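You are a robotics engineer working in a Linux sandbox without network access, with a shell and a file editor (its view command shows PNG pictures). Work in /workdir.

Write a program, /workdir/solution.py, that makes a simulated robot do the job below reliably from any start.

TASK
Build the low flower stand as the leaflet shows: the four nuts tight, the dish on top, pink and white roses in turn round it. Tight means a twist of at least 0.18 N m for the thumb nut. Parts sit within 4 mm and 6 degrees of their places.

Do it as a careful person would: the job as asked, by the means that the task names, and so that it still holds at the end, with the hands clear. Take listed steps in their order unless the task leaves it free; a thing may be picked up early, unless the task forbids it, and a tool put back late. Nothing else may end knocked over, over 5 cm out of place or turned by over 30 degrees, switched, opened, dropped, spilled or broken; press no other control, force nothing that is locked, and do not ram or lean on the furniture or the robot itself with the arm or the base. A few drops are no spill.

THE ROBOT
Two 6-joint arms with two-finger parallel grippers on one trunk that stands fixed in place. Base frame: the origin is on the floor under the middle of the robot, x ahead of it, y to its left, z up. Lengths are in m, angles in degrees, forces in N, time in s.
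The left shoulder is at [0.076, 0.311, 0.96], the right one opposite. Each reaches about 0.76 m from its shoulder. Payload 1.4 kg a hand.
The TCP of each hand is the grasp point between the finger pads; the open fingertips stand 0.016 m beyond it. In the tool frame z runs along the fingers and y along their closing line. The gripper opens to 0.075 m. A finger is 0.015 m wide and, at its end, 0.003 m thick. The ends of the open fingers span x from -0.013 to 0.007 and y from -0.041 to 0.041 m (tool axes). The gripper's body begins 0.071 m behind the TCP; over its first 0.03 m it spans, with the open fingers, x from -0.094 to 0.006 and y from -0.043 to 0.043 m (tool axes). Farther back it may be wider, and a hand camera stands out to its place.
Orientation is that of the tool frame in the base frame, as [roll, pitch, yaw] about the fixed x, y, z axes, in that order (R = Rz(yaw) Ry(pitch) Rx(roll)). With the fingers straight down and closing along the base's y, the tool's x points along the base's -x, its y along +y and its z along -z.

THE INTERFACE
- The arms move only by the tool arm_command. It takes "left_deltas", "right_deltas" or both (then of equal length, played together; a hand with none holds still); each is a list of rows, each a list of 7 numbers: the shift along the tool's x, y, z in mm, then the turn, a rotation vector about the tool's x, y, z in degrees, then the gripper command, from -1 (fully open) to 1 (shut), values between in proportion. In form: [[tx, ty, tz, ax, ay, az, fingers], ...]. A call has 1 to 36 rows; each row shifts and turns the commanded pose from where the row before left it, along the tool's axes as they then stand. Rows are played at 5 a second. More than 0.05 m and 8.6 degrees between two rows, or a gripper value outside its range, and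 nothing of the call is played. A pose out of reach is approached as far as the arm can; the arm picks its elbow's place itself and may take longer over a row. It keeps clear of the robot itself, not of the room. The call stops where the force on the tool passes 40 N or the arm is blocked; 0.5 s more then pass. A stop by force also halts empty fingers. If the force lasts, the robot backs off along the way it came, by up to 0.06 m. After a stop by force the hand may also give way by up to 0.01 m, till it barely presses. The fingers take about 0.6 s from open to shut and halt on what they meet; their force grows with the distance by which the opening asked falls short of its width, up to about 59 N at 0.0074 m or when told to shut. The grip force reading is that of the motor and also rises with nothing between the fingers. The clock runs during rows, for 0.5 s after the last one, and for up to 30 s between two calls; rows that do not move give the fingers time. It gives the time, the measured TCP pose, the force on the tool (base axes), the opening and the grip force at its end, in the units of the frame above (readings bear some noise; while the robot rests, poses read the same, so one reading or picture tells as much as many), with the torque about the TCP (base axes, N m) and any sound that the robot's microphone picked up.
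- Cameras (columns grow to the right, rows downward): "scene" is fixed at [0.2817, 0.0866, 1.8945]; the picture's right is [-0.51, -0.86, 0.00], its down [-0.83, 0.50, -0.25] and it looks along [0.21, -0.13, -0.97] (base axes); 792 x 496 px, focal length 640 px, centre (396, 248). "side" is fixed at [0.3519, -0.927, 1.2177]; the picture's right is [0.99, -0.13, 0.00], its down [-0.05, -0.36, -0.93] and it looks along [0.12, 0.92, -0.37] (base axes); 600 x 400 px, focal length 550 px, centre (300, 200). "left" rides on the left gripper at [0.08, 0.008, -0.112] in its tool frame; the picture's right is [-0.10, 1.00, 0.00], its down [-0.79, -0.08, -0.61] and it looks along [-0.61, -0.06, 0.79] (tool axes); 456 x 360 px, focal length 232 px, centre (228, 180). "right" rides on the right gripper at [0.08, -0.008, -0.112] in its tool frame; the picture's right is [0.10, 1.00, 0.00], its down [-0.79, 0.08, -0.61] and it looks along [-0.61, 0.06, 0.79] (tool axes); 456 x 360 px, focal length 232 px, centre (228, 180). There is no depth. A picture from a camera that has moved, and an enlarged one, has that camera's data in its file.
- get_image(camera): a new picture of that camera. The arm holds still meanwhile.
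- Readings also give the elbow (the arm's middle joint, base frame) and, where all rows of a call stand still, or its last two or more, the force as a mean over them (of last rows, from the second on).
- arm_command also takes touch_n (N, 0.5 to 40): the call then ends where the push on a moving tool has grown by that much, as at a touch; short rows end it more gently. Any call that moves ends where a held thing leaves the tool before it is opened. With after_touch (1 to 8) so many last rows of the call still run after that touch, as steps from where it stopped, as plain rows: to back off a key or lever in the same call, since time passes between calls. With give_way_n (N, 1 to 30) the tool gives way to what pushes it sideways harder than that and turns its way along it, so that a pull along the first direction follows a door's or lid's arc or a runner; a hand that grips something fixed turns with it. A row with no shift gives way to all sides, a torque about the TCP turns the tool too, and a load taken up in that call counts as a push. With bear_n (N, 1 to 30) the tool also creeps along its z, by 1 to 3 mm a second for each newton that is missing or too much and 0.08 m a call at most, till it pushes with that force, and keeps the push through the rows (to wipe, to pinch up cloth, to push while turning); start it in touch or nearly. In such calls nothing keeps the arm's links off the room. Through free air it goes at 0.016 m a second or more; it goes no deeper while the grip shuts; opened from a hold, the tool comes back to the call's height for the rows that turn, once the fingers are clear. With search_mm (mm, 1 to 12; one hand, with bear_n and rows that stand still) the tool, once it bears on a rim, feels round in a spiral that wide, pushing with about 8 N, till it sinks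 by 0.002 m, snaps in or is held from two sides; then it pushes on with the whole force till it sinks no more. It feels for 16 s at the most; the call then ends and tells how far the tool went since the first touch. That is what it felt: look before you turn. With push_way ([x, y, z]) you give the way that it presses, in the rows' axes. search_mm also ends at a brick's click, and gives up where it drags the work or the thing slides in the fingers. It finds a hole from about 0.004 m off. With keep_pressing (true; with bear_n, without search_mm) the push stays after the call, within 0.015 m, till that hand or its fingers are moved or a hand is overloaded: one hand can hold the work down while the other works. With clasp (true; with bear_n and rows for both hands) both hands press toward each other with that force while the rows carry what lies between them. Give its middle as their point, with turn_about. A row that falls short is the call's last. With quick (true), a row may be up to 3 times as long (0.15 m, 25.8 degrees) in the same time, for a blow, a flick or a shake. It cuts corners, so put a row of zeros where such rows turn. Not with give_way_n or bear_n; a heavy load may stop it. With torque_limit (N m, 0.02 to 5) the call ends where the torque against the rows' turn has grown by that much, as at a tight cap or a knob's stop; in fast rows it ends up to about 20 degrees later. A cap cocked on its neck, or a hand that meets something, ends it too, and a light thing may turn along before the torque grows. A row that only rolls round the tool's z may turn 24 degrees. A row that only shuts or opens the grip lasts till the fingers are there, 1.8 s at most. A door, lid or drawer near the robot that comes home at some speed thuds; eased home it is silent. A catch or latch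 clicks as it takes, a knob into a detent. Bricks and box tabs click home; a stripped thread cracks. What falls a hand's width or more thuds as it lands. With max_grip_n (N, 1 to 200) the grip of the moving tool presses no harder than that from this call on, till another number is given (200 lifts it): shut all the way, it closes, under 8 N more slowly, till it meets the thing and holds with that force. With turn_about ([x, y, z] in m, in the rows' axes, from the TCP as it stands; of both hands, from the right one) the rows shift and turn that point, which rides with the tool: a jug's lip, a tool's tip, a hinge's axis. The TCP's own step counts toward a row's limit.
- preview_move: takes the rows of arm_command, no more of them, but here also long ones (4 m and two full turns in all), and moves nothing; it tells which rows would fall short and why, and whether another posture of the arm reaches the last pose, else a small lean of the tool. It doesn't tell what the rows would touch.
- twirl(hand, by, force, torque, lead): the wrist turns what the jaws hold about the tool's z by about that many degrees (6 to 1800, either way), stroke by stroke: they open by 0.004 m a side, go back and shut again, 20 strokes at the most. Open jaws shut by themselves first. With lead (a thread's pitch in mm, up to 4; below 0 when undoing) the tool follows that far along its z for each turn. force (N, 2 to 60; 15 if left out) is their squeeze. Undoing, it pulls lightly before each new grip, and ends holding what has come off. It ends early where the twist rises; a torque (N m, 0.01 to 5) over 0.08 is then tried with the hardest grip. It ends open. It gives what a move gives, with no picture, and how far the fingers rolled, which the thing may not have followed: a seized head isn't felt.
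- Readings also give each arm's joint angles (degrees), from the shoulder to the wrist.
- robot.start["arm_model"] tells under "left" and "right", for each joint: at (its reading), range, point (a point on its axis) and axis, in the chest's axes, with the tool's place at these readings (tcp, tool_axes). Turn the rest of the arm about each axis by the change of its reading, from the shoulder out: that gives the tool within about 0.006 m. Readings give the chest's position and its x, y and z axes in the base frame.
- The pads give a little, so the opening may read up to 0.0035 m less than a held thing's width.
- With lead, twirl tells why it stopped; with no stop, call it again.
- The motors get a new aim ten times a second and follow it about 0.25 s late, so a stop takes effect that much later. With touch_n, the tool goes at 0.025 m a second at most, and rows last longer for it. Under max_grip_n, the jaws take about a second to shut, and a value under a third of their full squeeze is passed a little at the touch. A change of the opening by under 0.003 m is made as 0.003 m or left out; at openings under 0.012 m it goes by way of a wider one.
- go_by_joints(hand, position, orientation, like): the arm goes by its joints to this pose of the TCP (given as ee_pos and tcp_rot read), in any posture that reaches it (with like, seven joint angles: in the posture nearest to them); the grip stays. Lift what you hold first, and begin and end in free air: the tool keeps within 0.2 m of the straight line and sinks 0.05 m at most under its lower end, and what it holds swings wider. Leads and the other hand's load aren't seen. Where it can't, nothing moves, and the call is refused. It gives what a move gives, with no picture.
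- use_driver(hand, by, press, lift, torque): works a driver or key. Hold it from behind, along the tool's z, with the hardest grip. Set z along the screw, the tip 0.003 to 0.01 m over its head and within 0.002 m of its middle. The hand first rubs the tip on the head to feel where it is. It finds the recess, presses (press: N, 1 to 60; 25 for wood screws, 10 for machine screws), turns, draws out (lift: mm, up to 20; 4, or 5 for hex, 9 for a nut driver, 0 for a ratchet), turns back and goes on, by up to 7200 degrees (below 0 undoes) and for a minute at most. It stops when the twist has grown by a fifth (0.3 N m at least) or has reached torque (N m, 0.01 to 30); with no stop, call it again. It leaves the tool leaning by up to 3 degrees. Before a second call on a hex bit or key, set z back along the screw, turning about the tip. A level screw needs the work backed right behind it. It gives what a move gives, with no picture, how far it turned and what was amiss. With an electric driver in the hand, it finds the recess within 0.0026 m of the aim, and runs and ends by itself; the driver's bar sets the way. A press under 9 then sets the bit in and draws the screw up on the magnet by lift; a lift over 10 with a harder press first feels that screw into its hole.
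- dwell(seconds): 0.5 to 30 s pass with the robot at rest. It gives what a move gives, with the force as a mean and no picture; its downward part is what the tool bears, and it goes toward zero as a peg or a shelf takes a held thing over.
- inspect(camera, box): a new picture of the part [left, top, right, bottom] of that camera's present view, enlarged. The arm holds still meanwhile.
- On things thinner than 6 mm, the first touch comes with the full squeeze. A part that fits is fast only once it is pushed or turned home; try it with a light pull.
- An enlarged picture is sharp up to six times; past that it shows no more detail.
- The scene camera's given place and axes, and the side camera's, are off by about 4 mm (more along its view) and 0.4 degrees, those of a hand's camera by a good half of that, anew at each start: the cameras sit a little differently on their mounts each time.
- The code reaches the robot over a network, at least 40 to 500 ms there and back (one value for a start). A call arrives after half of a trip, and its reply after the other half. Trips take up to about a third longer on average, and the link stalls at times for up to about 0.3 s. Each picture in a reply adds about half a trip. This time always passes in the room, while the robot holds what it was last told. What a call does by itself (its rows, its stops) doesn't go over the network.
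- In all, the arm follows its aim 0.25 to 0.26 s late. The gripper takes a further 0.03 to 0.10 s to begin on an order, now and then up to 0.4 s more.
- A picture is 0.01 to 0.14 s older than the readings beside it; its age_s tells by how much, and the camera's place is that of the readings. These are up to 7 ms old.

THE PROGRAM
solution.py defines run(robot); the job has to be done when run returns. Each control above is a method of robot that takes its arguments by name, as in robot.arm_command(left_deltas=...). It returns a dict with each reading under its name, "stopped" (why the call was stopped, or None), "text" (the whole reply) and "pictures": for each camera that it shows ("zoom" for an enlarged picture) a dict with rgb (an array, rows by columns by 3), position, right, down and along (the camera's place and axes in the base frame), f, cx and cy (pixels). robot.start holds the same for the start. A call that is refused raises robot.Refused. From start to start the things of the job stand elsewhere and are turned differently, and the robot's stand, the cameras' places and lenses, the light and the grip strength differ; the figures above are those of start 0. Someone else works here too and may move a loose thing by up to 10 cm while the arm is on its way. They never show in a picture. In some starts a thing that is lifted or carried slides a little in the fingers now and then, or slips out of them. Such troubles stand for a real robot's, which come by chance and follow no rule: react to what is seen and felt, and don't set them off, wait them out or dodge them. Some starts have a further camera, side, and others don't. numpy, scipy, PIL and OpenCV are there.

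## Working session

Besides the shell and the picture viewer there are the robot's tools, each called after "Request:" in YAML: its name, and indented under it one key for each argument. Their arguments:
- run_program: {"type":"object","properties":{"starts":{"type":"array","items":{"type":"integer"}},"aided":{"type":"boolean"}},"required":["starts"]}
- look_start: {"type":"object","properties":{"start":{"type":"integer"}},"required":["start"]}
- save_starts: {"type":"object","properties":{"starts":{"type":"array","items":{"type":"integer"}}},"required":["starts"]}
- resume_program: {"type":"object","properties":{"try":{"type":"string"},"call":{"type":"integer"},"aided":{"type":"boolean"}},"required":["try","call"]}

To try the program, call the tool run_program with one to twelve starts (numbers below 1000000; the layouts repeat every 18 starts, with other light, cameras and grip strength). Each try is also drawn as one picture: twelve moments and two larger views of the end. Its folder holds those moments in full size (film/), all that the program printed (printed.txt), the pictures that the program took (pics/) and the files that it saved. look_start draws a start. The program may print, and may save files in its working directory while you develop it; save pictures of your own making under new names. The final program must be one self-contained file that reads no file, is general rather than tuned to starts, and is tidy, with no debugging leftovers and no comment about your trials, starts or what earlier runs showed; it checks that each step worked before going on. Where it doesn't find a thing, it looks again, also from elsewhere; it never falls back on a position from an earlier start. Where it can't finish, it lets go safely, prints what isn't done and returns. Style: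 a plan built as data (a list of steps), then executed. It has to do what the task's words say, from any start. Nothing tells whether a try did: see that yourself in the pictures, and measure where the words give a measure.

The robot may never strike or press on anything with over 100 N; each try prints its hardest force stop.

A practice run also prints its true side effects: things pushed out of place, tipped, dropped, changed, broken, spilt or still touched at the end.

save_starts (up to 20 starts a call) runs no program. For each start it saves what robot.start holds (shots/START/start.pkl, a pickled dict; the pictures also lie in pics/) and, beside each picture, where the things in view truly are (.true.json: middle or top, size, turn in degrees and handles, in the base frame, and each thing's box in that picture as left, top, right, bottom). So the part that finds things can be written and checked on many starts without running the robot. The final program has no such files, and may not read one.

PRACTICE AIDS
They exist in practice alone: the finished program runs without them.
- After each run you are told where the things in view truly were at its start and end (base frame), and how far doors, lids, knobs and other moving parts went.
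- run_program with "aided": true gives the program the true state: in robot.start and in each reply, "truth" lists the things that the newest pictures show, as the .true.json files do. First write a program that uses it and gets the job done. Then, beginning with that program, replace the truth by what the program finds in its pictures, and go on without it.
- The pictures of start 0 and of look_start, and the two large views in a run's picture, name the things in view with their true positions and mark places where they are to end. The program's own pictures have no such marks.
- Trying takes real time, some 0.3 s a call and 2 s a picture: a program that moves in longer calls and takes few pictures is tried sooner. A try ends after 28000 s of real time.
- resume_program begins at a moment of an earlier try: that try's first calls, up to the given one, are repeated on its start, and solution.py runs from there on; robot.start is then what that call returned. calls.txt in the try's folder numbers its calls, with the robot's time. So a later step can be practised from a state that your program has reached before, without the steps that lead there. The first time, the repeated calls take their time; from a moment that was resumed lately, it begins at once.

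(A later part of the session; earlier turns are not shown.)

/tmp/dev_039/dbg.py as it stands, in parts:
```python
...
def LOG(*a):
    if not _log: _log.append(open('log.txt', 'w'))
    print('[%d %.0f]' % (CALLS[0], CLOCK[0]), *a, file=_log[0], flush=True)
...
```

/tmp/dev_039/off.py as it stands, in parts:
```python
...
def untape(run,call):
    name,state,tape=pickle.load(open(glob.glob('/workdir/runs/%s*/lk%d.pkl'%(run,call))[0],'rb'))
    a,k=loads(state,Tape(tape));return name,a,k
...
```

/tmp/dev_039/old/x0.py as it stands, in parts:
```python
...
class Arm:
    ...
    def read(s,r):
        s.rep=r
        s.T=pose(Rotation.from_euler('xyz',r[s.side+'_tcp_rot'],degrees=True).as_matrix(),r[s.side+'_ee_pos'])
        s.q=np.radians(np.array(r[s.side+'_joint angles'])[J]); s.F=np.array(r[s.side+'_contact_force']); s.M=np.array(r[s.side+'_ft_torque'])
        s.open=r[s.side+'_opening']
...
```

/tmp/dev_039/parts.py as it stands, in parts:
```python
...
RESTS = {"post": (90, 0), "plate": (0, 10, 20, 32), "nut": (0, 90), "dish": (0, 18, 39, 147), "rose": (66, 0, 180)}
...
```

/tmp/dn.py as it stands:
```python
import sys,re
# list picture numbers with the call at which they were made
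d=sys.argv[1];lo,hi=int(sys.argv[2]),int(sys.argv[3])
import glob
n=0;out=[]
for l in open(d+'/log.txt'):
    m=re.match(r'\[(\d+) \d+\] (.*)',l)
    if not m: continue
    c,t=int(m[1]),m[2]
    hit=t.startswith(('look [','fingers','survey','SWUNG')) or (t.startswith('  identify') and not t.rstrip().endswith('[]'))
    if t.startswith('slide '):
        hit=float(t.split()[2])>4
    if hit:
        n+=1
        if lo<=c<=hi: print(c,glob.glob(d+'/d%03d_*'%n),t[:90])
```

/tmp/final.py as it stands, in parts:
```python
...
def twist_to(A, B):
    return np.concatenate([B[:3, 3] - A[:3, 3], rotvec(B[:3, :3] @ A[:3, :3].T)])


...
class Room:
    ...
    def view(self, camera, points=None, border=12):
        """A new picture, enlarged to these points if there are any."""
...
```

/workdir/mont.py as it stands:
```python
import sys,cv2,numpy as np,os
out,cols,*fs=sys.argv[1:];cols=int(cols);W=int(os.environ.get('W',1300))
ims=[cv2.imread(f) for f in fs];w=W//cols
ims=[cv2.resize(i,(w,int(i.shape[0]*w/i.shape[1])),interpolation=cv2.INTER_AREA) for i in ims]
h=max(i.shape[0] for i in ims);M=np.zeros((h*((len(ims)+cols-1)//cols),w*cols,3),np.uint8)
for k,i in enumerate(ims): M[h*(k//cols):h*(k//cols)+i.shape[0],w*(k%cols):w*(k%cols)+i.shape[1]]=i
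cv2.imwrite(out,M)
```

```bash
cd /workdir/runs; ls 039_start70/d0[0-4]* | tr '\n' ' '; python /tmp/dn.py 039_start70 80 175 | cut -c1-150
```

```text
039_start70/d001_fingers.jpg 039_start70/d002_fingers.jpg 039_start70/d003_survey.jpg 039_start70/d004_look.jpg 039_start70/d005_look.jpg 039_start70/d006_look.jpg 039_start70/d007_look.jpg 039_start70/d008_look.jpg 039_start70/d009_look.jpg 039_start70/d010_look.jpg 039_start70/d011_look.jpg 039_start70/d012_look.jpg 039_start70/d013_look.jpg 039_start70/d014_look.jpg 039_start70/d015_look.jpg 039_start70/d016_look.jpg 039_start70/d017_look.jpg 039_start70/d018_look.jpg 039_start70/d019_look.jpg 039_start70/d020_look.jpg 039_start70/d021_look.jpg 039_start70/d022_look.jpg 039_start70/d023_look.jpg 039_start70/d024_look.jpg 039_start70/d025_look.jpg 039_start70/d026_look.jpg 039_start70/d027_look.jpg 039_start70/d028_slid.jpg 039_start70/d029_slid.jpg 039_start70/d030_look.jpg 039_start70/d031_look.jpg 039_start70/d032_look.jpg 039_start70/d033_look.jpg 039_start70/d034_look.jpg 039_start70/d035_look.jpg 039_start70/d036_look.jpg 039_start70/d037_look.jpg 039_start70/d038_look.jpg 039_start70/d039_look.jpg 039_start70/d040_look.jpg 039_start70/d041_look.jpg 039_start70/d042_look.jpg 039_start70/d043_look.jpg 039_start70/d044_look.jpg 039_start70/d045_slid.jpg 039_start70/d046_slid.jpg 039_start70/d047_look.jpg 039_start70/d048_look.jpg 039_start70/d049_look.jpg 83 ['039_start70/d014_look.jpg'] look [('post rack', [(111, 111)], array([ 0.4 ,  0.21, -0.  ,  0.  , -0.  ,  0.18])), ('po
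85 ['039_start70/d015_look.jpg'] look [('post rack', [(112, 111)], array([-0.23,  0.23, -0.  ,  0.  , -0.  , -0.06])), ('po
97 ['039_start70/d016_look.jpg'] SWUNG post [0.56 0.6  0.86] [ -0.07  -0.75 -11.43   0.71  -0.26  -0.44]
97 ['039_start70/d017_look.jpg'] look [('post', [(62, 57), (83, 72)], array([ 0.65, -0.02, -0.37, -0.02,  0.07,  0.13]))]
101 ['039_start70/d018_look.jpg'] look [('post', [(65, 59), (76, 66)], array([ 0.12,  0.15,  0.94,  0.02, -0.23, -0.08]))]
106 ['039_start70/d019_look.jpg'] look [('post', [(63, 63), (70, 61)], array([-1.67,  0.22, -3.07,  0.06,  0.43,  0.01]))]
110 ['039_start70/d020_look.jpg'] look [('post', [(63, 63), (68, 55)], array([-0.34,  0.19, -2.9 ,  0.03, -0.02,  0.15]))]
113 ['039_start70/d021_look.jpg'] look [('post', [(57, 55), (71, 57)], array([ 1.33, -0.09,  0.43, -0.05, -0.07, -0.01]))]
117 ['039_start70/d022_look.jpg'] look [('post', [(59, 58), (75, 66)], array([ 0.12,  0.08, -0.64,  0.02, -0.06, -0.04]))]
122 ['039_start70/d023_look.jpg'] look [('post', [(60, 58), (68, 52)], array([-0.54,  0.09, -0.83,  0.01,  0.05, -0.06]))]
126 ['039_start70/d024_look.jpg'] look [('post', [(57, 56), (83, 71)], array([ 0.37,  0.15,  1.74, -0.03, -0.05,  0.03]))]
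131 ['039_start70/d025_look.jpg'] look [('post', [(63, 61), (69, 56)], array([-0.74,  0.22, -3.52,  0.05,  0.02, -0.01]))]
135 ['039_start70/d026_look.jpg'] look [('post', [(66, 59), (69, 50)], array([-0.28,  0.18, -3.73, -0.02,  0.02, -0.05]))]
139 ['039_start70/d027_look.jpg'] look [('post', [(61, 55), (76, 57)], array([ 0.48,  0.08, -0.77, -0.04, -0.03,  0.11]))]
144 ['039_start70/d028_slid.jpg'] look [('post', [(62, 52), (68, 53)], array([-0.49,  0.14, -2.91,  0.02,  0.04, -0.04]))]
160 ['039_start70/d029_slid.jpg'] slide 38.5 38.5 0.74
162 ['039_start70/d030_look.jpg'] slide 38.5 38.5 0.52
166 ['039_start70/d031_look.jpg'] look [('post', [(58, 48), (77, 33)], array([-0.43, -0.05, -4.68, -0.02,  0.03, -0.12]))]
169 ['039_start70/d032_look.jpg'] look [('post', [(55, 43), (82, 24)], array([ 0.05,  0.16,  1.42, -0.02,  0.14,  0.06]))]
174 ['039_start70/d033_look.jpg'] look [('post', [(53, 41), (71, 28)], array([-0.17,  0.15, -2.65, -0.01, -0.12, -0.04]))]
```

```bash
cd /workdir/runs/039_start70; W=1700 python ../../mont.py /tmp/m.jpg 2 d016_look.jpg d017_look.jpg d018_look.jpg d020_look.jpg d027_look.jpg d028_slid.jpg; ls pics | sed -n 50,70p
```

```text
050_zoom.png
052_zoom.json
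052_zoom.png
064_zoom.json
064_zoom.png
066_zoom.json
066_zoom.png
068_zoom.json
068_zoom.png
069_zoom.json
069_zoom.png
073_zoom.json
073_zoom.png
074_zoom.json
074_zoom.png
079_zoom.json
079_zoom.png
080_zoom.json
080_zoom.png
084_zoom.json
084_zoom.png
```

View /tmp/m.jpg

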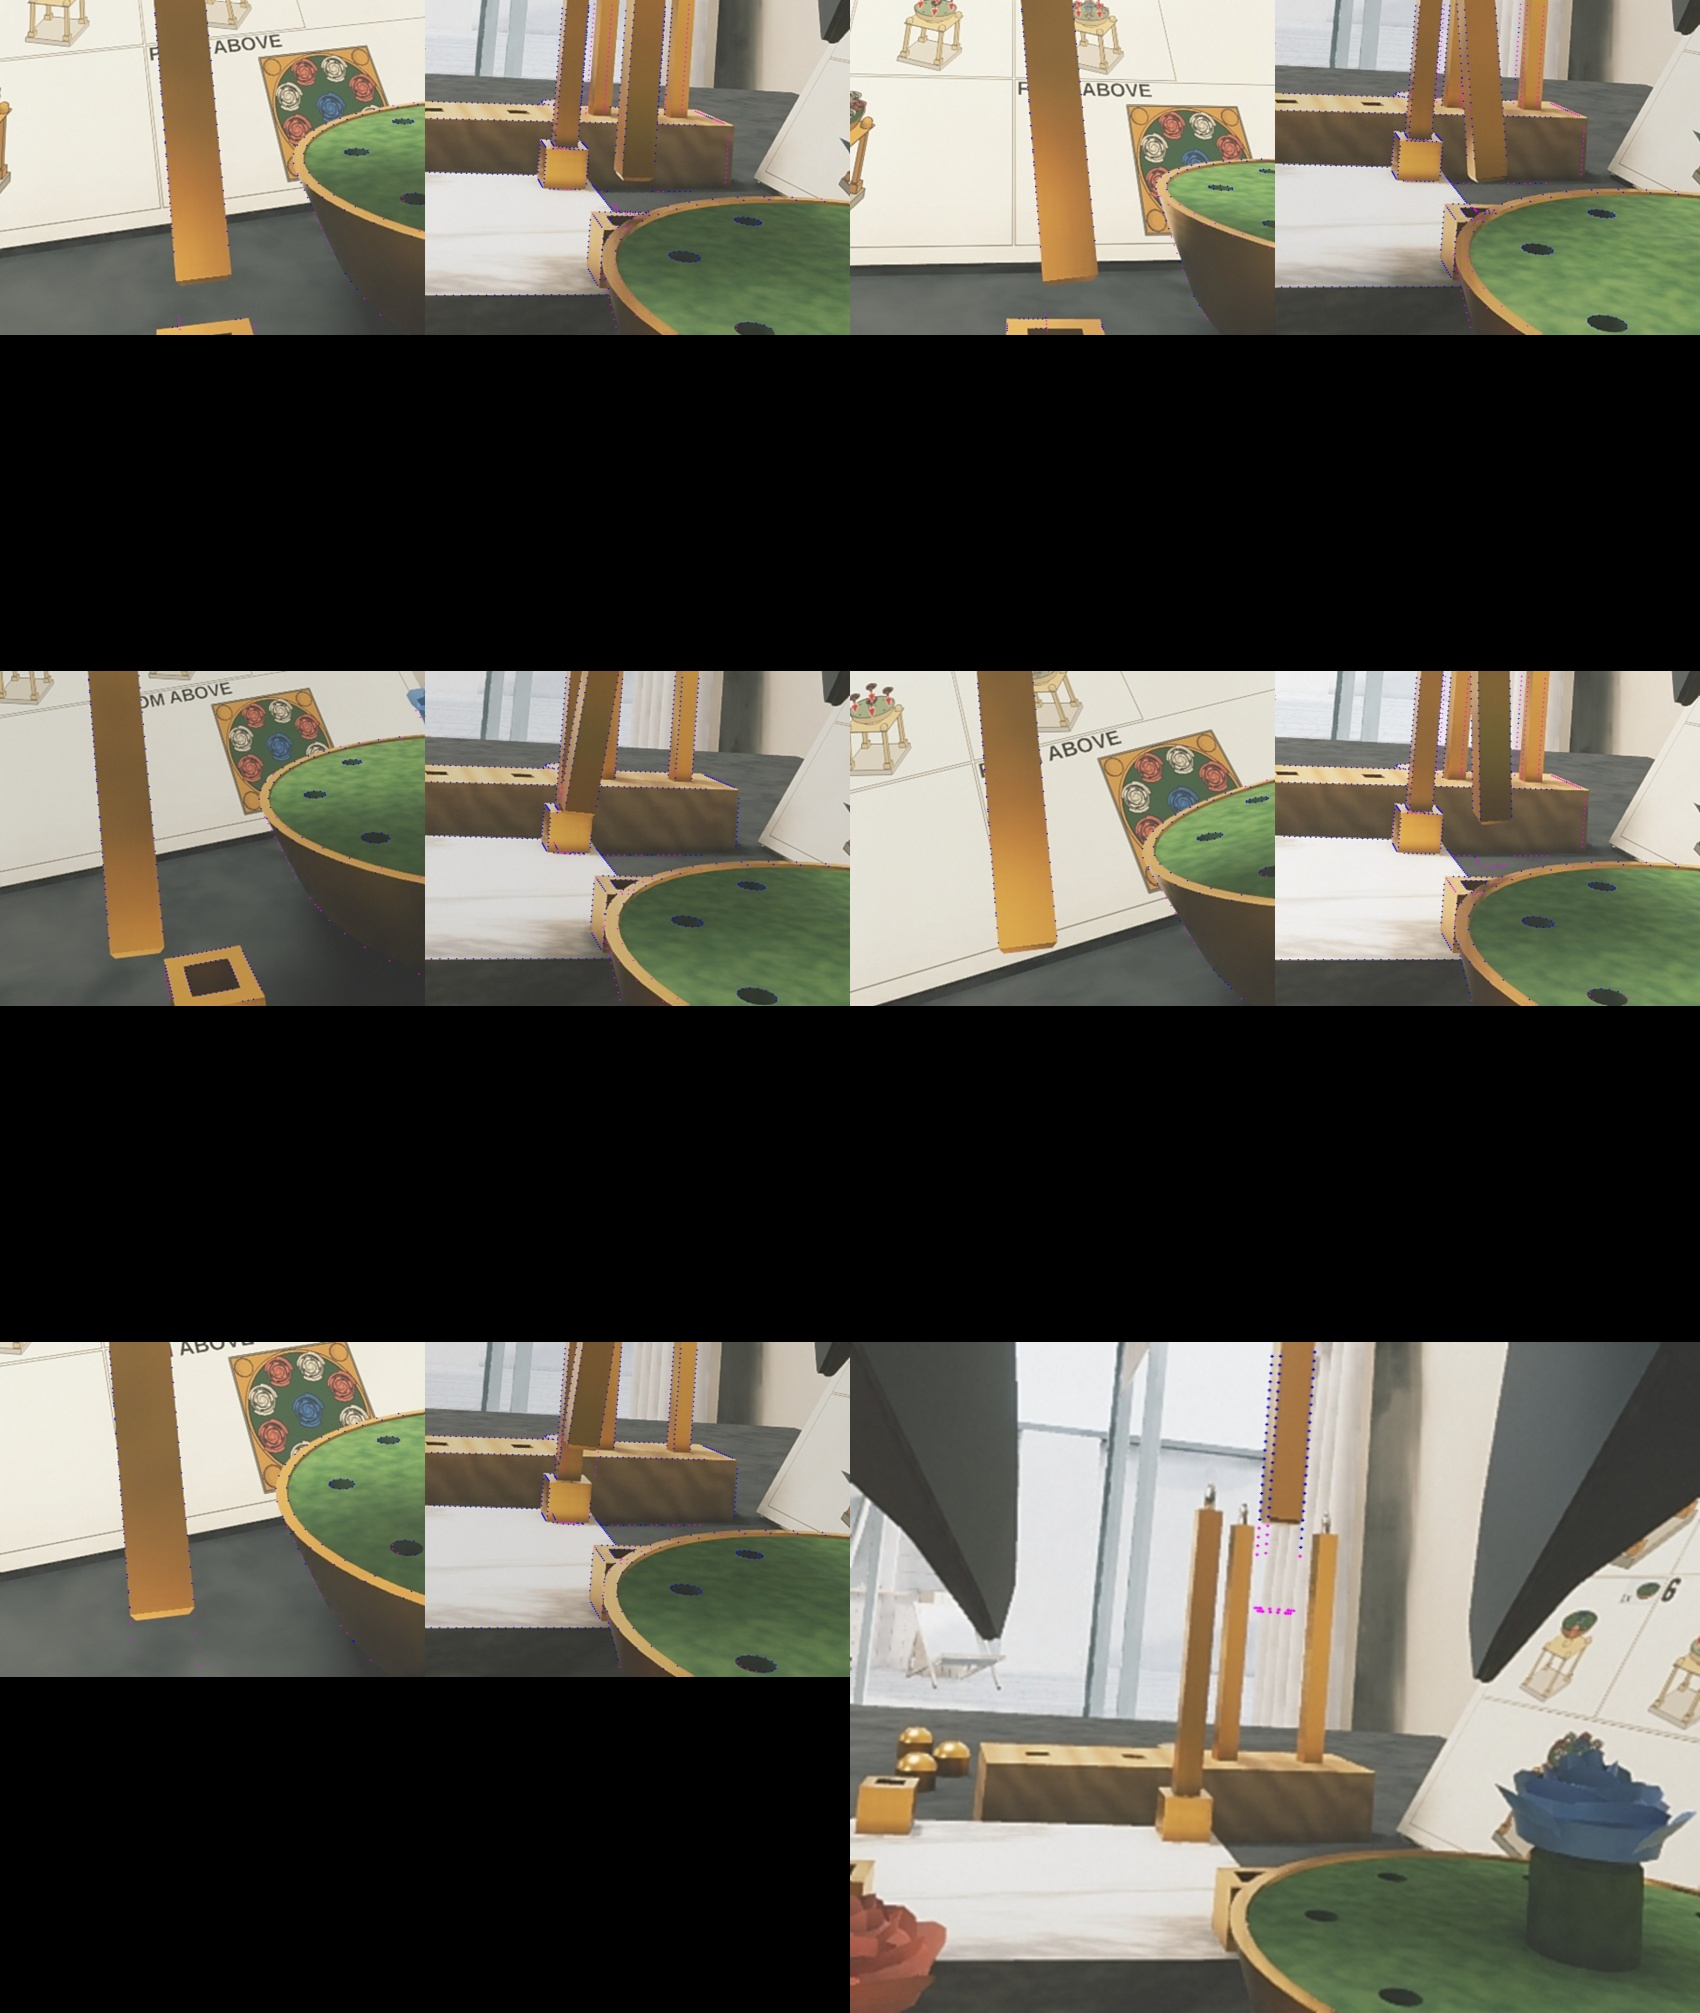

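```bash
cd /workdir; cat dev/off.py; cat /tmp/u2.py; echo ----; cat /tmp/u3.py; cat /tmp/sub.py; ls runs/039_start70/lk9* runs/039_start70/lk10*
```

```text
"""offline helpers: exec(open('/workdir/dev/off.py').read())"""
import runpy,os,json,glob,sys
os.chdir('/tmp')
exec(compile(open('/workdir/solution.py').read(),'/workdir/solution.py','exec'))
def start(s): return pickle.load(open('/workdir/shots/%d/start.pkl'%s,'rb'))
class Fake:
    class Refused(Exception): pass
    def __init__(s,st):
        s.start=st;s.t=0;s.op={a:.075 for a in('left','right')};s.width=0;s.rows=0
        s.T={a:pose(Rotation.from_euler('xyz',st[a+'_tcp_rot'],degrees=True).as_matrix(),st[a+'_ee_pos']) for a in('left','right')}
    def reply(s):
        r=dict(clock=s.t,stopped=None,text='',pictures={})
        for a,T in s.T.items(): r.update({a+'_ee_pos':T[:3,3].copy(),a+'_tcp_rot':Rotation.from_matrix(T[:3,:3]).as_euler('xyz',degrees=True),a+'_opening':s.op[a],a+'_contact_force':[0,0,0],a+'_ft_torque':[0,0,0],a+'_gripper_force':0})
        return r
    def arm_command(s,**k):
        for a in s.T:
            for r in k.get(a+'_deltas',[]):
                r=np.array(r);m=3 if k.get("quick") else 1;assert norm(r[:3])<=50*m and norm(r[3:6])<=8.6*m and abs(r[6])<=1
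                s.T[a]=s.T[a]@pose(rot(r[3:6]*DEG),r[:3]*MM);s.t+=.2;s.op[a]=max((1-r[6])/2*.075,s.width)
        s.t+=.8;return s.reply()
    def go_by_joints(s,hand,position,orientation):
        s.T[hand]=pose(Rotation.from_euler('xyz',orientation,degrees=True).as_matrix(),position);s.t+=1;return s.reply()
    def dwell(s,seconds): s.t+=seconds;return s.reply()
    def get_image(s,camera): return dict(pictures=s.start['pictures'])
class Tape:
    def __init__(s,t): s.t=list(t)
    def inspect(s,**k): return dict(pictures={n:dict(p,rgb=cv2.imdecode(p['rgb'],1)) for n,p in s.t.pop(0).items()})
    get_image=inspect
def untape(run,call):
    name,state,tape=pickle.load(open(glob.glob('/workdir/runs/%s*/lk%d.pkl'%(run,call))[0],'rb'))
    a,k=loads(state,Tape(tape));return name,a,k
def layout(s):
    """a Work on a perfect, blind robot, with the things of saved start s"""
    fake=Fake(start(s));w=Builder(Room(fake));room=w.room;f='/tmp/lay%d.pkl'%s
    if not os.path.exists(f):
        v=room.view(room.scene);tr=json.load(open(glob.glob('/workdir/shots/%d/pics/*scene.true.json'%s)[0]))
        tr=tr if isinstance(tr,list) else next(x for x in tr.values() if isinstance(x,list))
        get=lambda n:np.array([t['centre'] for t in tr if n in t['name']]);turn=lambda n:next(t['yaw'] for t in tr if n in t['name'])*DEG
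        def put(n,p,yaw): t=room.add(n);t.T=upright((p[0],p[1],TABLE),yaw);return t
        put('dish',get('dish')[0],turn('dish')+math.pi/2);put('plate',get('plate')[0],turn('plate'));put('post rack',get('post').mean(0),turn('post')+math.pi/2);put('rose rack',get('rose').mean(0),turn('rose'))
        for p in get('nut'): put('nut',p,0)
        b=room.add('base')
        if not room.find(b,v,norm(GRID-[.55,.02])<.07): b.T=upright((.54,0,TABLE));print('base guessed',s)
        while len(room.named('nut'))<4:
            n=room.add('nut')
            if not room.find(n,v): n.T=upright((.3+.06*(len(room.named('nut'))-3),.42,TABLE));print('nut guessed',s)
        if not room.find(room.add('leaflet'),v,(norm(GRID)>norm(b.p[:2]))&(norm(GRID-b.p[:2])<.45)): room.things.pop();print('no leaflet',s)
        pickle.dump([(t.name,t.T) for t in room.things if not t.holder],open(f,'wb'));room.things=[]
    for n,T in pickle.load(open(f,'rb')): room.add(n).T=T
    for i,r in enumerate(room.named('rose')): r.tint='pink' if sum(o.p[0]<r.p[0] for o in room.named('rose') if norm(o.p-r.p)<.065 and abs((inv(r.T)@o.T)[1,3])>.04) else 'white'
    room.map_table(room.view(room.scene))
    w.sockets=sorted(SOCKETS,key=lambda k:-norm(apply(w.base.T,k)[:2]))
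    return w,fake
def blind():
    def look(self,arms,points=None,free=None):
        r=getattr(self.robot,"_r",self.robot);r.t+=.7*len(arms);return {(None,t):(200,200) for t in self.things}
    Room.look=look;Room.find_fingers=lambda s,a:True;Room.slide_of=lambda s,a:0
    Handling.sits=lambda s,p,g,l=1:True
    Arm.bear=lambda s,steps,point,dither=1,**k:s.play([s.solve(shifted(T,UP*f[2]*.0005))+s.offset(s.q) for T,f in steps],**k)
    grip=Handling.grip;R=lambda s:getattr(s.room.robot,"_r",s.room.robot)
    def gr(self,arm,part,g): R(self).width=(GRIPS[part.name].width-.5)*MM;grip(self,arm,part,g)
    Handling.grip=gr
    tg=Builder.tighten
    Builder.tighten=lambda s,a,p:tg(s,a,p[:4]) or True
    Builder.nut_height=lambda s,a,n,p:n.p[2]-p[2,3]
    def review(s):
        s.park_both()
        for t in s.things:
            if t.lost:
                t.lost=False;l=min(RESTS[t.name][:2],key=lambda l:abs(l-lean_of(t.T)/DEG));b=math.atan2(t.T[1,2],t.T[0,2]) if l else yaw_of(t.T)
                t.T=t.shape.rested(rot(UP*b)@rot((0,l*DEG,0)),np.append(apply(t.T,t.shape.bounds[0])[:2],TABLE))
    Room.review=review
    Arm.offset=lambda s,q,force=0:s.trim
exec(open('/workdir/dev/off.py').read())
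os.makedirs('/tmp/o2',exist_ok=True);os.chdir('/tmp/o2');[os.remove(f) for f in glob.glob('d*.jpg')]
for run,c in [('033_start64',c) for c in (693,699,703,706,719,762,765)]+[('033_start58',c) for c in (803,806,819,832)]+[('033_start62',c) for c in (141,144,162,166,192,280)]:
    name,a,k=untape(run,c);LOG(run,c);t=time.time()
    getattr(Room,name)(*a,**k);LOG('t',round(time.time()-t,1))
print(''.join(l for l in open('log.txt') if 'lock' not in l and '  stand' not in l))
----
exec(open('/workdir/dev/off.py').read())
import re
tag=sys.argv[1];os.makedirs('/tmp/o'+tag,exist_ok=True);os.chdir('/tmp/o'+tag);SHOWING[0]=0
Room.look=Room.look.__closure__[0].cell_contents;Room.slide_of=Room.slide_of.__closure__[0].cell_contents
for run in sys.argv[2:]:
  run='033_start'+run
  for c in sorted(int(re.findall(r'lk(\d+)',f)[0]) for f in glob.glob('/workdir/runs/%s/lk*.pkl'%run)):
    name,a,k=untape(run,c);CALLS[0]=c
    room=a[0];held=any(x.held for x in room.arms)
    if name=='find_swung': continue
    free=a[3] if len(a)>3 else {}
    gripping=name=='look' and not held and len(a[1])==1 and any(t.name=='rose rack' for t in free)
    if not (held or gripping): continue
    LOG('>>',run,c,name)
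    try: r=getattr(Room,name)(*a,**k)
    except Exception as e: LOG('EXC',repr(e));continue
    if gripping:
        rack=next(t for t in free if t.name=='rose rack');rose=next(t for t in free if t.name=='rose')
        LOG('GRIPTALLY',np.sum([tally(r,body=b) for b in room.family(rack)],0),tally(r,body=rack),tally(r,body=rose))
def sub(f,a,b):
    f=f if f[0]=='/' else '/workdir/dev/'+f;s=open(f).read();assert s.count(a)==1,(f,a,s.count(a));open(f,'w').write(s.replace(a,b))
runs/039_start70/lk101.pkl
runs/039_start70/lk104.pkl
runs/039_start70/lk106.pkl
runs/039_start70/lk108.pkl
runs/039_start70/lk93.pkl
runs/039_start70/lk95.pkl
runs/039_start70/lk97.pkl
```

```bash
cd /workdir/runs; for s in 65 66 67 68 69 71 72 74 75 76; do echo "== $s"; grep "TROUBLE\|FAILED\|SLID\|SEARCH\|RELAY\|!!\|SWUNG\|FIND AGAIN" 039_start$s/log.txt | cut -c1-170; done; echo; cat 039_start*/log.txt | grep "\] slide" | awk '{print $5}' | sort -n | uniq -c | awk '{printf "%s:%s ", $2,$1}'
```

```text
== 65
[535 1132] SEARCH nut scene [0.   0.72 0.   0.  ] (array([0.54, 0.24, 0.74]), 0)
[844 1896] SWUNG rose [0.55 0.65 0.67] [-0.28 -0.36  1.23 -0.15  1.    0.01]
[995 2245] SWUNG rose [0.45 0.67 0.77] [-1.38 -0.73 -4.62 -4.    0.4   0.02]
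[1034 2329] SWUNG rose [0.51 0.66 0.55] [ 2.95 -1.06  2.41  0.02 -2.89  0.03]
== 66
[51 100] SLID 0.0045000000000000005
[283 578] SWUNG nut [0.66 0.8  0.51] [-2.55  1.01  0.65  1.48  0.79  0.02]
[696 1573]   !! arm_command stopped in row 4 (right hand): the held thing left the tool; the commanded pose is now the measured one {}
[696 1573] TROUBLE the dish has slipped out of the fingers 
[704 1584] SEARCH dish scene [0.   0.96] (array([ 0.62, -0.23,  0.74]), 0)
== 67
[601 1645] SWUNG nut [0.64 0.76 0.61] [ 0.07 -2.63  0.14 -1.91  0.29 -0.02]
[704 1958] SWUNG dish [0.51 0.67 0.5 ] [-1.55  3.69  0.03  0.13 -0.15  1.71]
== 68
[104 210] SWUNG post [0.45 0.7  0.34] [-0.21  1.49  0.7  -0.31  0.17  0.65]
[162 337] SWUNG post [0.55 0.8  0.8 ] [-0.56 -0.47 -0.07  0.78 -0.1  -0.25]
[278 589] TROUBLE the nut is not where it was 
[288 600] SEARCH nut scene [0.   0.77] (array([0.25, 0.26, 0.74]), 0)
[533 1176] SWUNG nut [0.5  0.66 0.41] [-2.84  0.94  0.7  -0.4  -1.32  0.04]
[611 1386] TROUBLE the nut is not where it was 
[618 1394] SEARCH nut scene [0.   0.76] (array([0.28, 0.32, 0.74]), 0)
[624 1406] TROUBLE the nut is not where it was 
[631 1415] SEARCH nut scene [0.   0.79] (array([0.28, 0.32, 0.74]), 0)
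[637 1426] TROUBLE the nut is not where it was 
[644 1435] SEARCH nut scene [0.   0.79] (array([0.28, 0.32, 0.74]), 0)
[777 1784] SWUNG rose [0.55 0.69 0.69] [ 0.81 -0.    0.94  0.07 -0.13 -0.  ]
[960 2179] SWUNG rose [0.41 0.53 0.48] [1.69 7.44 0.08 5.02 4.89 0.35]
[963 2184] SWUNG rose [0.56 0.82 0.57] [-5.96 -6.49  2.08 -1.95 -0.03 -0.06]
== 69
[52 119] SLID 0.026000000000000002
[116 260] SWUNG post [0.56 0.82 0.59] [-0.44 -1.37  1.3   0.3   0.01  0.31]
[202 469] SWUNG post [0.63 0.83 0.68] [ 0.   -0.68  0.07  0.26 -0.    0.05]
[779 1976] SWUNG dish [0.45 0.72 0.71] [ 3.37  2.46  0.36  1.32 -3.39  0.54]
== 71
[152 346] TROUBLE the post's foot is not seen to hang free 
[247 558] TROUBLE the plate is not where it was 
[259 568] SEARCH plate scene [0.   0.97] (array([0.73, 0.38, 0.74]), 0)
[759 1895] SWUNG dish [0.52 0.66 0.54] [-1.43  2.21 -0.14  0.01  0.22  0.01]
[771 1920] SWUNG dish [0.49 0.64 0.5 ] [-1.45  2.66 -0.23  0.03 -0.06  1.95]
[784 1948] SWUNG dish [0.49 0.64 0.51] [-1.71  2.5  -0.15 -0.07  0.2  -0.69]
== 72
[142 318] SWUNG post [0.65 0.86 0.6 ] [-0.01 -0.9   0.02  0.63 -0.01  0.11]
[152 343] SLID 0.0035
[291 664] SWUNG nut [0.6  0.74 0.59] [-3.27  1.2   0.42  1.84  0.52  0.  ]
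[989 2447] SWUNG rose [0.55 0.73 0.73] [ 0.14 -0.45  0.85  0.33 -0.31  0.03]
== 74
[618 1393] SWUNG nut [0.58 0.83 0.56] [ 0.48 -2.55  0.4  -0.65 -1.22 -0.04]
[712 1662] SWUNG dish [0.54 0.71 0.54] [-1.65  2.79 -0.18  0.39  0.14 -0.51]
[949 2189] SWUNG rose [0.59 0.74 0.59] [ 4.19 -2.42  0.03 -2.27 -3.65 -0.14]
== 75
[242 519] SWUNG post [0.6  0.86 0.6 ] [-0.38 -1.6   0.03  1.46 -0.39  0.45]
[277 595]   !! arm_command stopped in row 9 (left hand): the held thing left the tool; the commanded pose is now the measured one {'heard': 'thud'}
[277 595] TROUBLE the plate has slipped out of the fingers 
[289 605] SEARCH plate scene [0.   0.93] (array([0.61, 0.32, 0.74]), 0)
[1137 2658] SWUNG rose [0.53 0.68 0.49] [ 0.69  0.5   0.21  0.35 -1.32 -0.02]
== 76
[237 514] TROUBLE the plate is not where it was 
[248 524] SEARCH plate scene [0.   0.98] (array([0.73, 0.37, 0.74]), 0)
[649 1513] SWUNG nut [0.52 0.78 0.57] [ 0.22 -2.79  0.35 -0.43  0.    0.01]
[832 1995] SWUNG rose [0.47 0.6  0.67] [-0.14 -0.7   1.26 -0.5   1.26  0.04]

-8.0:4 -7.5:2 -6.0:1 -5.5:1 -3.5:2 -3.0:1 -2.5:6 -2.0:1 -1.5:5 -1.0:7 -0.5:7 0.0:4 inf:3 0.5:8 1.0:14 1.5:11 2.0:16 2.5:12 3.0:9 3.5:9 4.0:10 4.5:2 6.0:1 26.0:1 26.5:1 27.5:2 38.5:2 
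```

```bash
cd /workdir; cat > /tmp/v1.py <<'EOF'
exec(open('/workdir/dev/off.py').read())
os.makedirs('/tmp/o2',exist_ok=True);os.chdir('/tmp/o2');[os.remove(f) for f in glob.glob('d*.jpg')]
_seek=seek
def seek(view,mover,*a,**k):
    T=mover.T;r=_seek(view,mover,*a,**k)
    if mover.name in RESTS: LOG('    seek',view.camera.name,mover.name,r,twist_to(T,mover.T)/U)
    return r
for x in sys.argv[1:]:
    run,cs=x.split(':')
    for c in map(int,cs.split(',')):
        name,a,k=untape(run,c);LOG(run,c);t=time.time()
        getattr(Room,name)(*a,**k)
print(open('log.txt').read())
EOF
export OMP_NUM_THREADS=1; python /tmp/v1.py 039_start70:93,95,97 039_start69:116,202 039_start68:104,162; sed -n '/^\[6[0-4][0-9] /p' runs/039_start68/log.txt | grep -v "settle\|route\|stroke\|back\|twist" | cut -c1-200 | head -60; grep -B14 -A8 "hang free" runs/039_start71/log.txt | cut -c1-200
```

```text
[0 0] 039_start70 93
[0 0] lock right 700 473 [ 1.62  1.59  0.26  0.39 -0.12  0.21]
[0 0]   stand 288 235 [-0.57 -1.04  1.28 -0.25  0.27 -0.32]
[0 0]     seek right post (79, 73) [-0.31  1.15 -0.   -0.56  0.59 -0.1 ]
[0 0] slide 2.0 2.0 1.51
[0 0] 039_start70 95
[0 0] lock right 737 475 [-0.09 -0.11  1.81  0.17  0.02 -0.3 ]
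[0 0] lock right 741 477 [-0.08 -0.07  1.81  0.17  0.02 -0.29]
[0 0]   stand 282 222 [ 0.09  0.33  0.44 -0.12  0.04  0.01]
[0 0]     seek right post (63, 62) [ 0.27 -0.54 -0.   -0.28  0.38 -0.02]
[0 0] slide 1.5 1.5 0.42
[0 0] 039_start70 97
[0 0] lock left 94 74 [ 0.18  0.74 -1.25  0.12  0.12 -0.15]
[0 0]   stand 18 18 [-0.08 -0.35  0.04 -0.01 -0.01 -0.01]
[0 0] lock right 603 345 [ 0.28  0.6   1.59  0.2  -0.05 -0.21]
[0 0] lock right 594 383 [ 5.41  1.58  0.64  0.33 -0.19  0.77]
[0 0]   stand 275 259 [ 0.02  0.06  0.17 -0.04 -0.02  0.01]
[0 0]     seek left post (71, 61) [ 1.11  0.12  1.09  0.2   0.98 -0.19]
[0 0]     seek right post (71, 64) [-0.35  0.69 -0.54 -0.79 -0.79  0.47]
[0 0]     seek left post (71, 61) [ 0.04 -0.69  0.62  0.8   1.34 -0.45]
[0 0]     seek right post (85, 70) [ -0.22  -1.14 -11.98  -0.69   0.14   0.09]
[0 0] SWUNG post [0.56 0.6  0.86] [ -0.07  -0.75 -11.43   0.71  -0.26  -0.44]
[0 0] look [('post', [(62, 57), (83, 72)], array([ 0.65, -0.02, -0.37, -0.02,  0.07,  0.13]))]
[0 0] 039_start69 116
[0 0] lock left 36 36 [-0.18 -0.02 -2.02  0.08  0.05 -0.03]
[0 0]   stand 36 36 [ 0.23 -0.09 -0.13  0.04 -0.01 -0.02]
[0 0] lock right 551 427 [ 1.97 -0.48  1.69  0.53 -0.24 -0.07]
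[0 0]   stand 313 293 [-0.18  0.33  0.5  -0.12 -0.06 -0.02]
[0 0]     seek left post (69, 55) [-0.56  0.17 -0.14  0.18 -0.05 -0.39]
[0 0]     seek right post (78, 72) [-0.05  1.44 -1.05 -0.36 -0.03  0.48]
[0 0]     seek left post (69, 58) [-0.14 -1.45  1.12  0.36  0.21 -0.65]
[0 0]     seek right post (86, 80) [ 0.33  0.88 -7.88  0.06 -0.06  0.02]
[0 0] SWUNG post [0.56 0.82 0.59] [-0.44 -1.37  1.3   0.3   0.01  0.31]
[0 0] look [('post', [(69, 57), (77, 64)], array([ 0.15,  0.01, -0.07,  0.  ,  0.03,  0.19]))]
[0 0] 039_start69 202
[0 0] lock left 202 183 [ 1.15  0.7  -2.    0.24 -0.28  0.01]
[0 0]   stand 139 136 [ 0.02 -0.05 -0.02  0.05  0.01 -0.03]
[0 0] lock right 536 338 [ 0.04  0.62  0.17  0.1  -0.1  -0.22]
[0 0] lock right 538 340 [ 0.12  0.04  0.52  0.1  -0.02 -0.24]
[0 0]   stand 202 198 [-0.06  0.23  0.31 -0.08  0.03 -0.03]
[0 0]     seek left post (68, 55) [ 0.78  0.18  0.59  0.05 -0.04  1.23]
[0 0]     seek right post (67, 62) [-0.77  0.63 -0.13 -0.4  -0.53 -0.59]
[0 0]     seek left post (69, 56) [ 2.09 -0.74 -0.83  0.24 -1.02  0.68]
[0 0]     seek right post (67, 62) [ 0.    0.4  -0.21 -0.34  0.    0.01]
[0 0] SWUNG post [0.63 0.83 0.68] [ 0.   -0.68  0.07  0.26 -0.    0.05]
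[0 0] look [('post', [(68, 55), (67, 62)], array([ 1.34, -0.03, -0.65,  0.05, -0.09,  0.45]))]
[0 0] 039_start68 104
[0 0] lock left 100 95 [-1.26 -0.62  0.4  -0.04 -0.05 -0.17]
[0 0]   stand 16 16 [ 0.46 -0.53  0.02 -0.03 -0.03 -0.01]
[0 0] lock right 417 291 [-1.81 -2.47  2.65  0.16  0.02 -0.46]
[0 0]   stand 178 176 [ 1.29 -0.45 -1.35  0.13 -0.2  -0.13]
[0 0]     seek left post (68, 59) [-0.65 -0.92  1.39 -0.03 -0.05 -0.12]
[0 0]     seek right post (73, 40) [ 1.47 -0.25 -1.47  0.57 -0.37 -0.5 ]
[0 0]     seek left post (68, 59) [-1.92 -0.19  1.7  -1.    0.81  0.41]
[0 0]     seek right post (71, 44) [ 0.25 -0.12  0.89  0.75 -0.25 -0.16]
[0 0] SWUNG post [0.45 0.7  0.34] [-0.21  1.49  0.7  -0.31  0.17  0.65]
[0 0] look [('post', [(66, 58), (71, 39)], array([-1.93, -1.88,  1.28,  0.24, -0.28, -0.39]))]
[0 0] 039_start68 162
[0 0] lock left 287 191 [ 0.27 -0.79 -0.69  0.29 -0.09 -0.14]
[0 0]   stand 12 12 [-0.15 -0.13  0.01 -0.01  0.01 -0.  ]
[0 0] lock right 640 551 [ 0.01 -0.16  2.    0.33 -0.03 -0.09]
[0 0]   stand 576 549 [-0.01 -0.   -0.01  0.01  0.01 -0.  ]
[0 0]     seek left post (67, 56) [-1.37  1.34  0.62 -0.65 -0.66 -0.19]
[0 0]     seek right post (67, 56) [ 0.33  0.7   0.14 -0.2   0.68  0.34]
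[0 0]     seek left post (67, 56) [-0.9  -0.13  0.16  0.73 -0.13 -0.38]
[0 0]     seek right post (69, 57) [ 0.02  0.57 -0.49  2.05 -0.79 -0.01]
[0 0] SWUNG post [0.55 0.8  0.8 ] [-0.56 -0.47 -0.07  0.78 -0.1  -0.25]
[0 0] look [('post', [(67, 57), (67, 54)], array([ 0.71, -0.69, -0.45, -0.08, -0.13,  0.1 ]))]

[601 1366] lock right 498 347 [-0.33 -0.19 -0.94  0.28  0.11  0.4 ]
[601 1366]   stand 341 248 [ 0.89 -0.5  -0.2   0.13  0.11  0.1 ]
[601 1366] look [('nut', [(65, 57)], array([ 0.19,  0.3 ,  0.89,  0.33, -0.72,  0.  ]))]
[601 1366] height [ 0.19  0.3   0.93  0.03 -0.81] 65 57
[601 1366] DONE nut 3 252
[601 1366] CHECKPOINT nut 4
[605 1374] fetch nut left 0.91 [0.28 0.32 0.74] 35
[609 1384] lock left 40 30 [-0.37 -0.44 -0.91 -0.02  0.02  0.  ]
[609 1384]   stand 0 0 [0. 0. 0. 0. 0. 0.]
[609 1384] look [('nut', [(40, 32)], array([ 0.57,  0.94,  0.  ,  0.  , -0.  ,  0.  ]))]
[611 1386] lock left 31 16 [ 0.33 -0.32 -0.57 -0.01 -0.   -0.  ]
[611 1386] lock left 31 20 [ 1.58  2.02 -1.92 -0.48 -0.01  0.  ]
[611 1386] TROUBLE the nut is not where it was 
[617 1394]   peak (213, 195) 68.3
[618 1394]   identify (213, 195) 0.0 [(0.76, 0), (0.45, 90), (0.43, 94), (0.42, 90), (0.41, 90)]
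[618 1394] SEARCH nut scene [0.   0.76] (array([0.28, 0.32, 0.74]), 0)
[618 1394] fetch nut left 0.9 [0.28 0.32 0.74] 35
[622 1404] lock left 40 33 [-0.25 -0.38 -0.65 -0.02  0.02  0.  ]
[622 1404]   stand 0 0 [0. 0. 0. 0. 0. 0.]
[622 1404] look [('nut', [(40, 34)], array([ 0.4 ,  0.77,  0.  ,  0.  , -0.  ,  0.  ]))]
[624 1406] lock left 31 19 [ 0.33 -0.4  -0.61 -0.01 -0.   -0.  ]
[624 1406] lock left 32 19 [ 1.05  1.13 -1.44 -0.36  0.17 -0.  ]
[624 1406] TROUBLE the nut is not where it was 
[630 1415]   peak (213, 195) 68.3
[631 1415]   identify (213, 195) 0.0 [(0.79, 0), (0.47, 92), (0.44, 92), (0.43, 94), (0.42, 93)]
[631 1415] SEARCH nut scene [0.   0.79] (array([0.28, 0.32, 0.74]), 0)
[631 1415] fetch nut left 0.91 [0.28 0.32 0.74] 35
[635 1424] lock left 39 36 [ 0.16 -0.39 -0.48 -0.02  0.01 -0.  ]
[635 1424]   stand 0 0 [0. 0. 0. 0. 0. 0.]
[635 1424] look [('nut', [(39, 37)], array([-0.04,  0.58,  0.  ,  0.  , -0.  ,  0.  ]))]
[637 1426] lock left 34 22 [-0.18 -0.38 -0.74 -0.01  0.01  0.  ]
[637 1426] lock left 34 23 [ 0.15  0.26 -1.08 -0.43  0.18 -0.  ]
[637 1426] TROUBLE the nut is not where it was 
[643 1435]   peak (213, 195) 68.3
[644 1435]   identify (213, 195) 0.0 [(0.79, 0), (0.45, 93), (0.43, 91), (0.42, 91), (0.42, 92)]
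[644 1435] SEARCH nut scene [0.   0.79] (array([0.28, 0.32, 0.74]), 0)
[644 1435] fetch nut left 0.9 [0.28 0.32 0.74] 30
[648 1446] lock left 147 128 [-0.93 -0.3   1.36 -0.26 -0.13  0.23]
[648 1446]   stand 31 22 [ 0.39  0.24  0.14 -0.01 -0.01  0.07]
[648 1446] look [('nut', [(40, 39)], array([ 1.45,  0.11,  0.  , -0.  , -0.  , -0.  ]))]
[143 326] lifted 0.0113 50.4
[144 327] route left 0 0.04 [19.26 15.98]
[145 331] watch -0.35 2.56
[145 331] route right 0 0 [30. 30.]
[146 332] route right 0 0 [30. 30.]
[148 340] lock right 677 474 [ 0.25 -0.76  0.15 -0.06  0.05 -0.19]
[148 340]   stand 421 375 [ 0.01  0.19  0.58 -0.17 -0.02  0.01]
[148 340] slide -6.0 inf 0.43
[150 343] lock right 632 450 [ 0.43 -0.78  0.35 -0.06 -0.01 -0.15]
[150 343]   stand 376 350 [ 0.07  0.16  0.39 -0.12 -0.02  0.03]
[150 343] slide 15.0 inf 2.31
[152 346] lock right 552 372 [ 0.56 -0.76  0.53 -0.04 -0.01 -0.11]
[152 346]   stand 297 260 [ 0.08  0.14  0.27 -0.11 -0.06  0.04]
[152 346] slide 42.0 inf 2.11
[152 346] TROUBLE the post's foot is not seen to hang free 
[155 350] route right 0 0 [30. 30.]
[158 358]   closer post rack 325 351 [ 5.56 -1.18  0.    0.    0.    0.06]
[163 363] route left 0 0.04 [30.   15.98]
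[164 368] watch 0.19 2.61
[164 368] route right 0 0 [30. 30.]
[165 370] route right 0 0 [30. 30.]
[167 377] lock right 728 661 [ 0.29 -1.27  0.25 -0.11 -0.03 -0.16]
[167 377]   stand 438 429 [ 0.02  0.18  0.3  -0.1  -0.    0.  ]
```

```bash
cd /workdir/runs/039_start73; ls d*identify* ; ls pics | tail -50 | grep png | tr '\n' ' '; W=1500 python ../../mont.py /tmp/m.jpg 2 $(ls d*identify*)
```

```text
d160_identify.jpg
d161_identify.jpg
d162_identify.jpg
d163_identify.jpg
928_zoom.png 930_zoom.png 938_zoom.png 939_zoom.png 940_zoom.png 941_zoom.png 945_zoom.png 946_zoom.png 950_zoom.png 951_zoom.png 954_zoom.png 955_zoom.png 960_scene.png 964_zoom.png 966_zoom.png 976_zoom.png 977_zoom.png 978_zoom.png 979_zoom.png 984_zoom.png 985_zoom.png 989_zoom.png 990_zoom.png 993_zoom.png 994_zoom.png 
```

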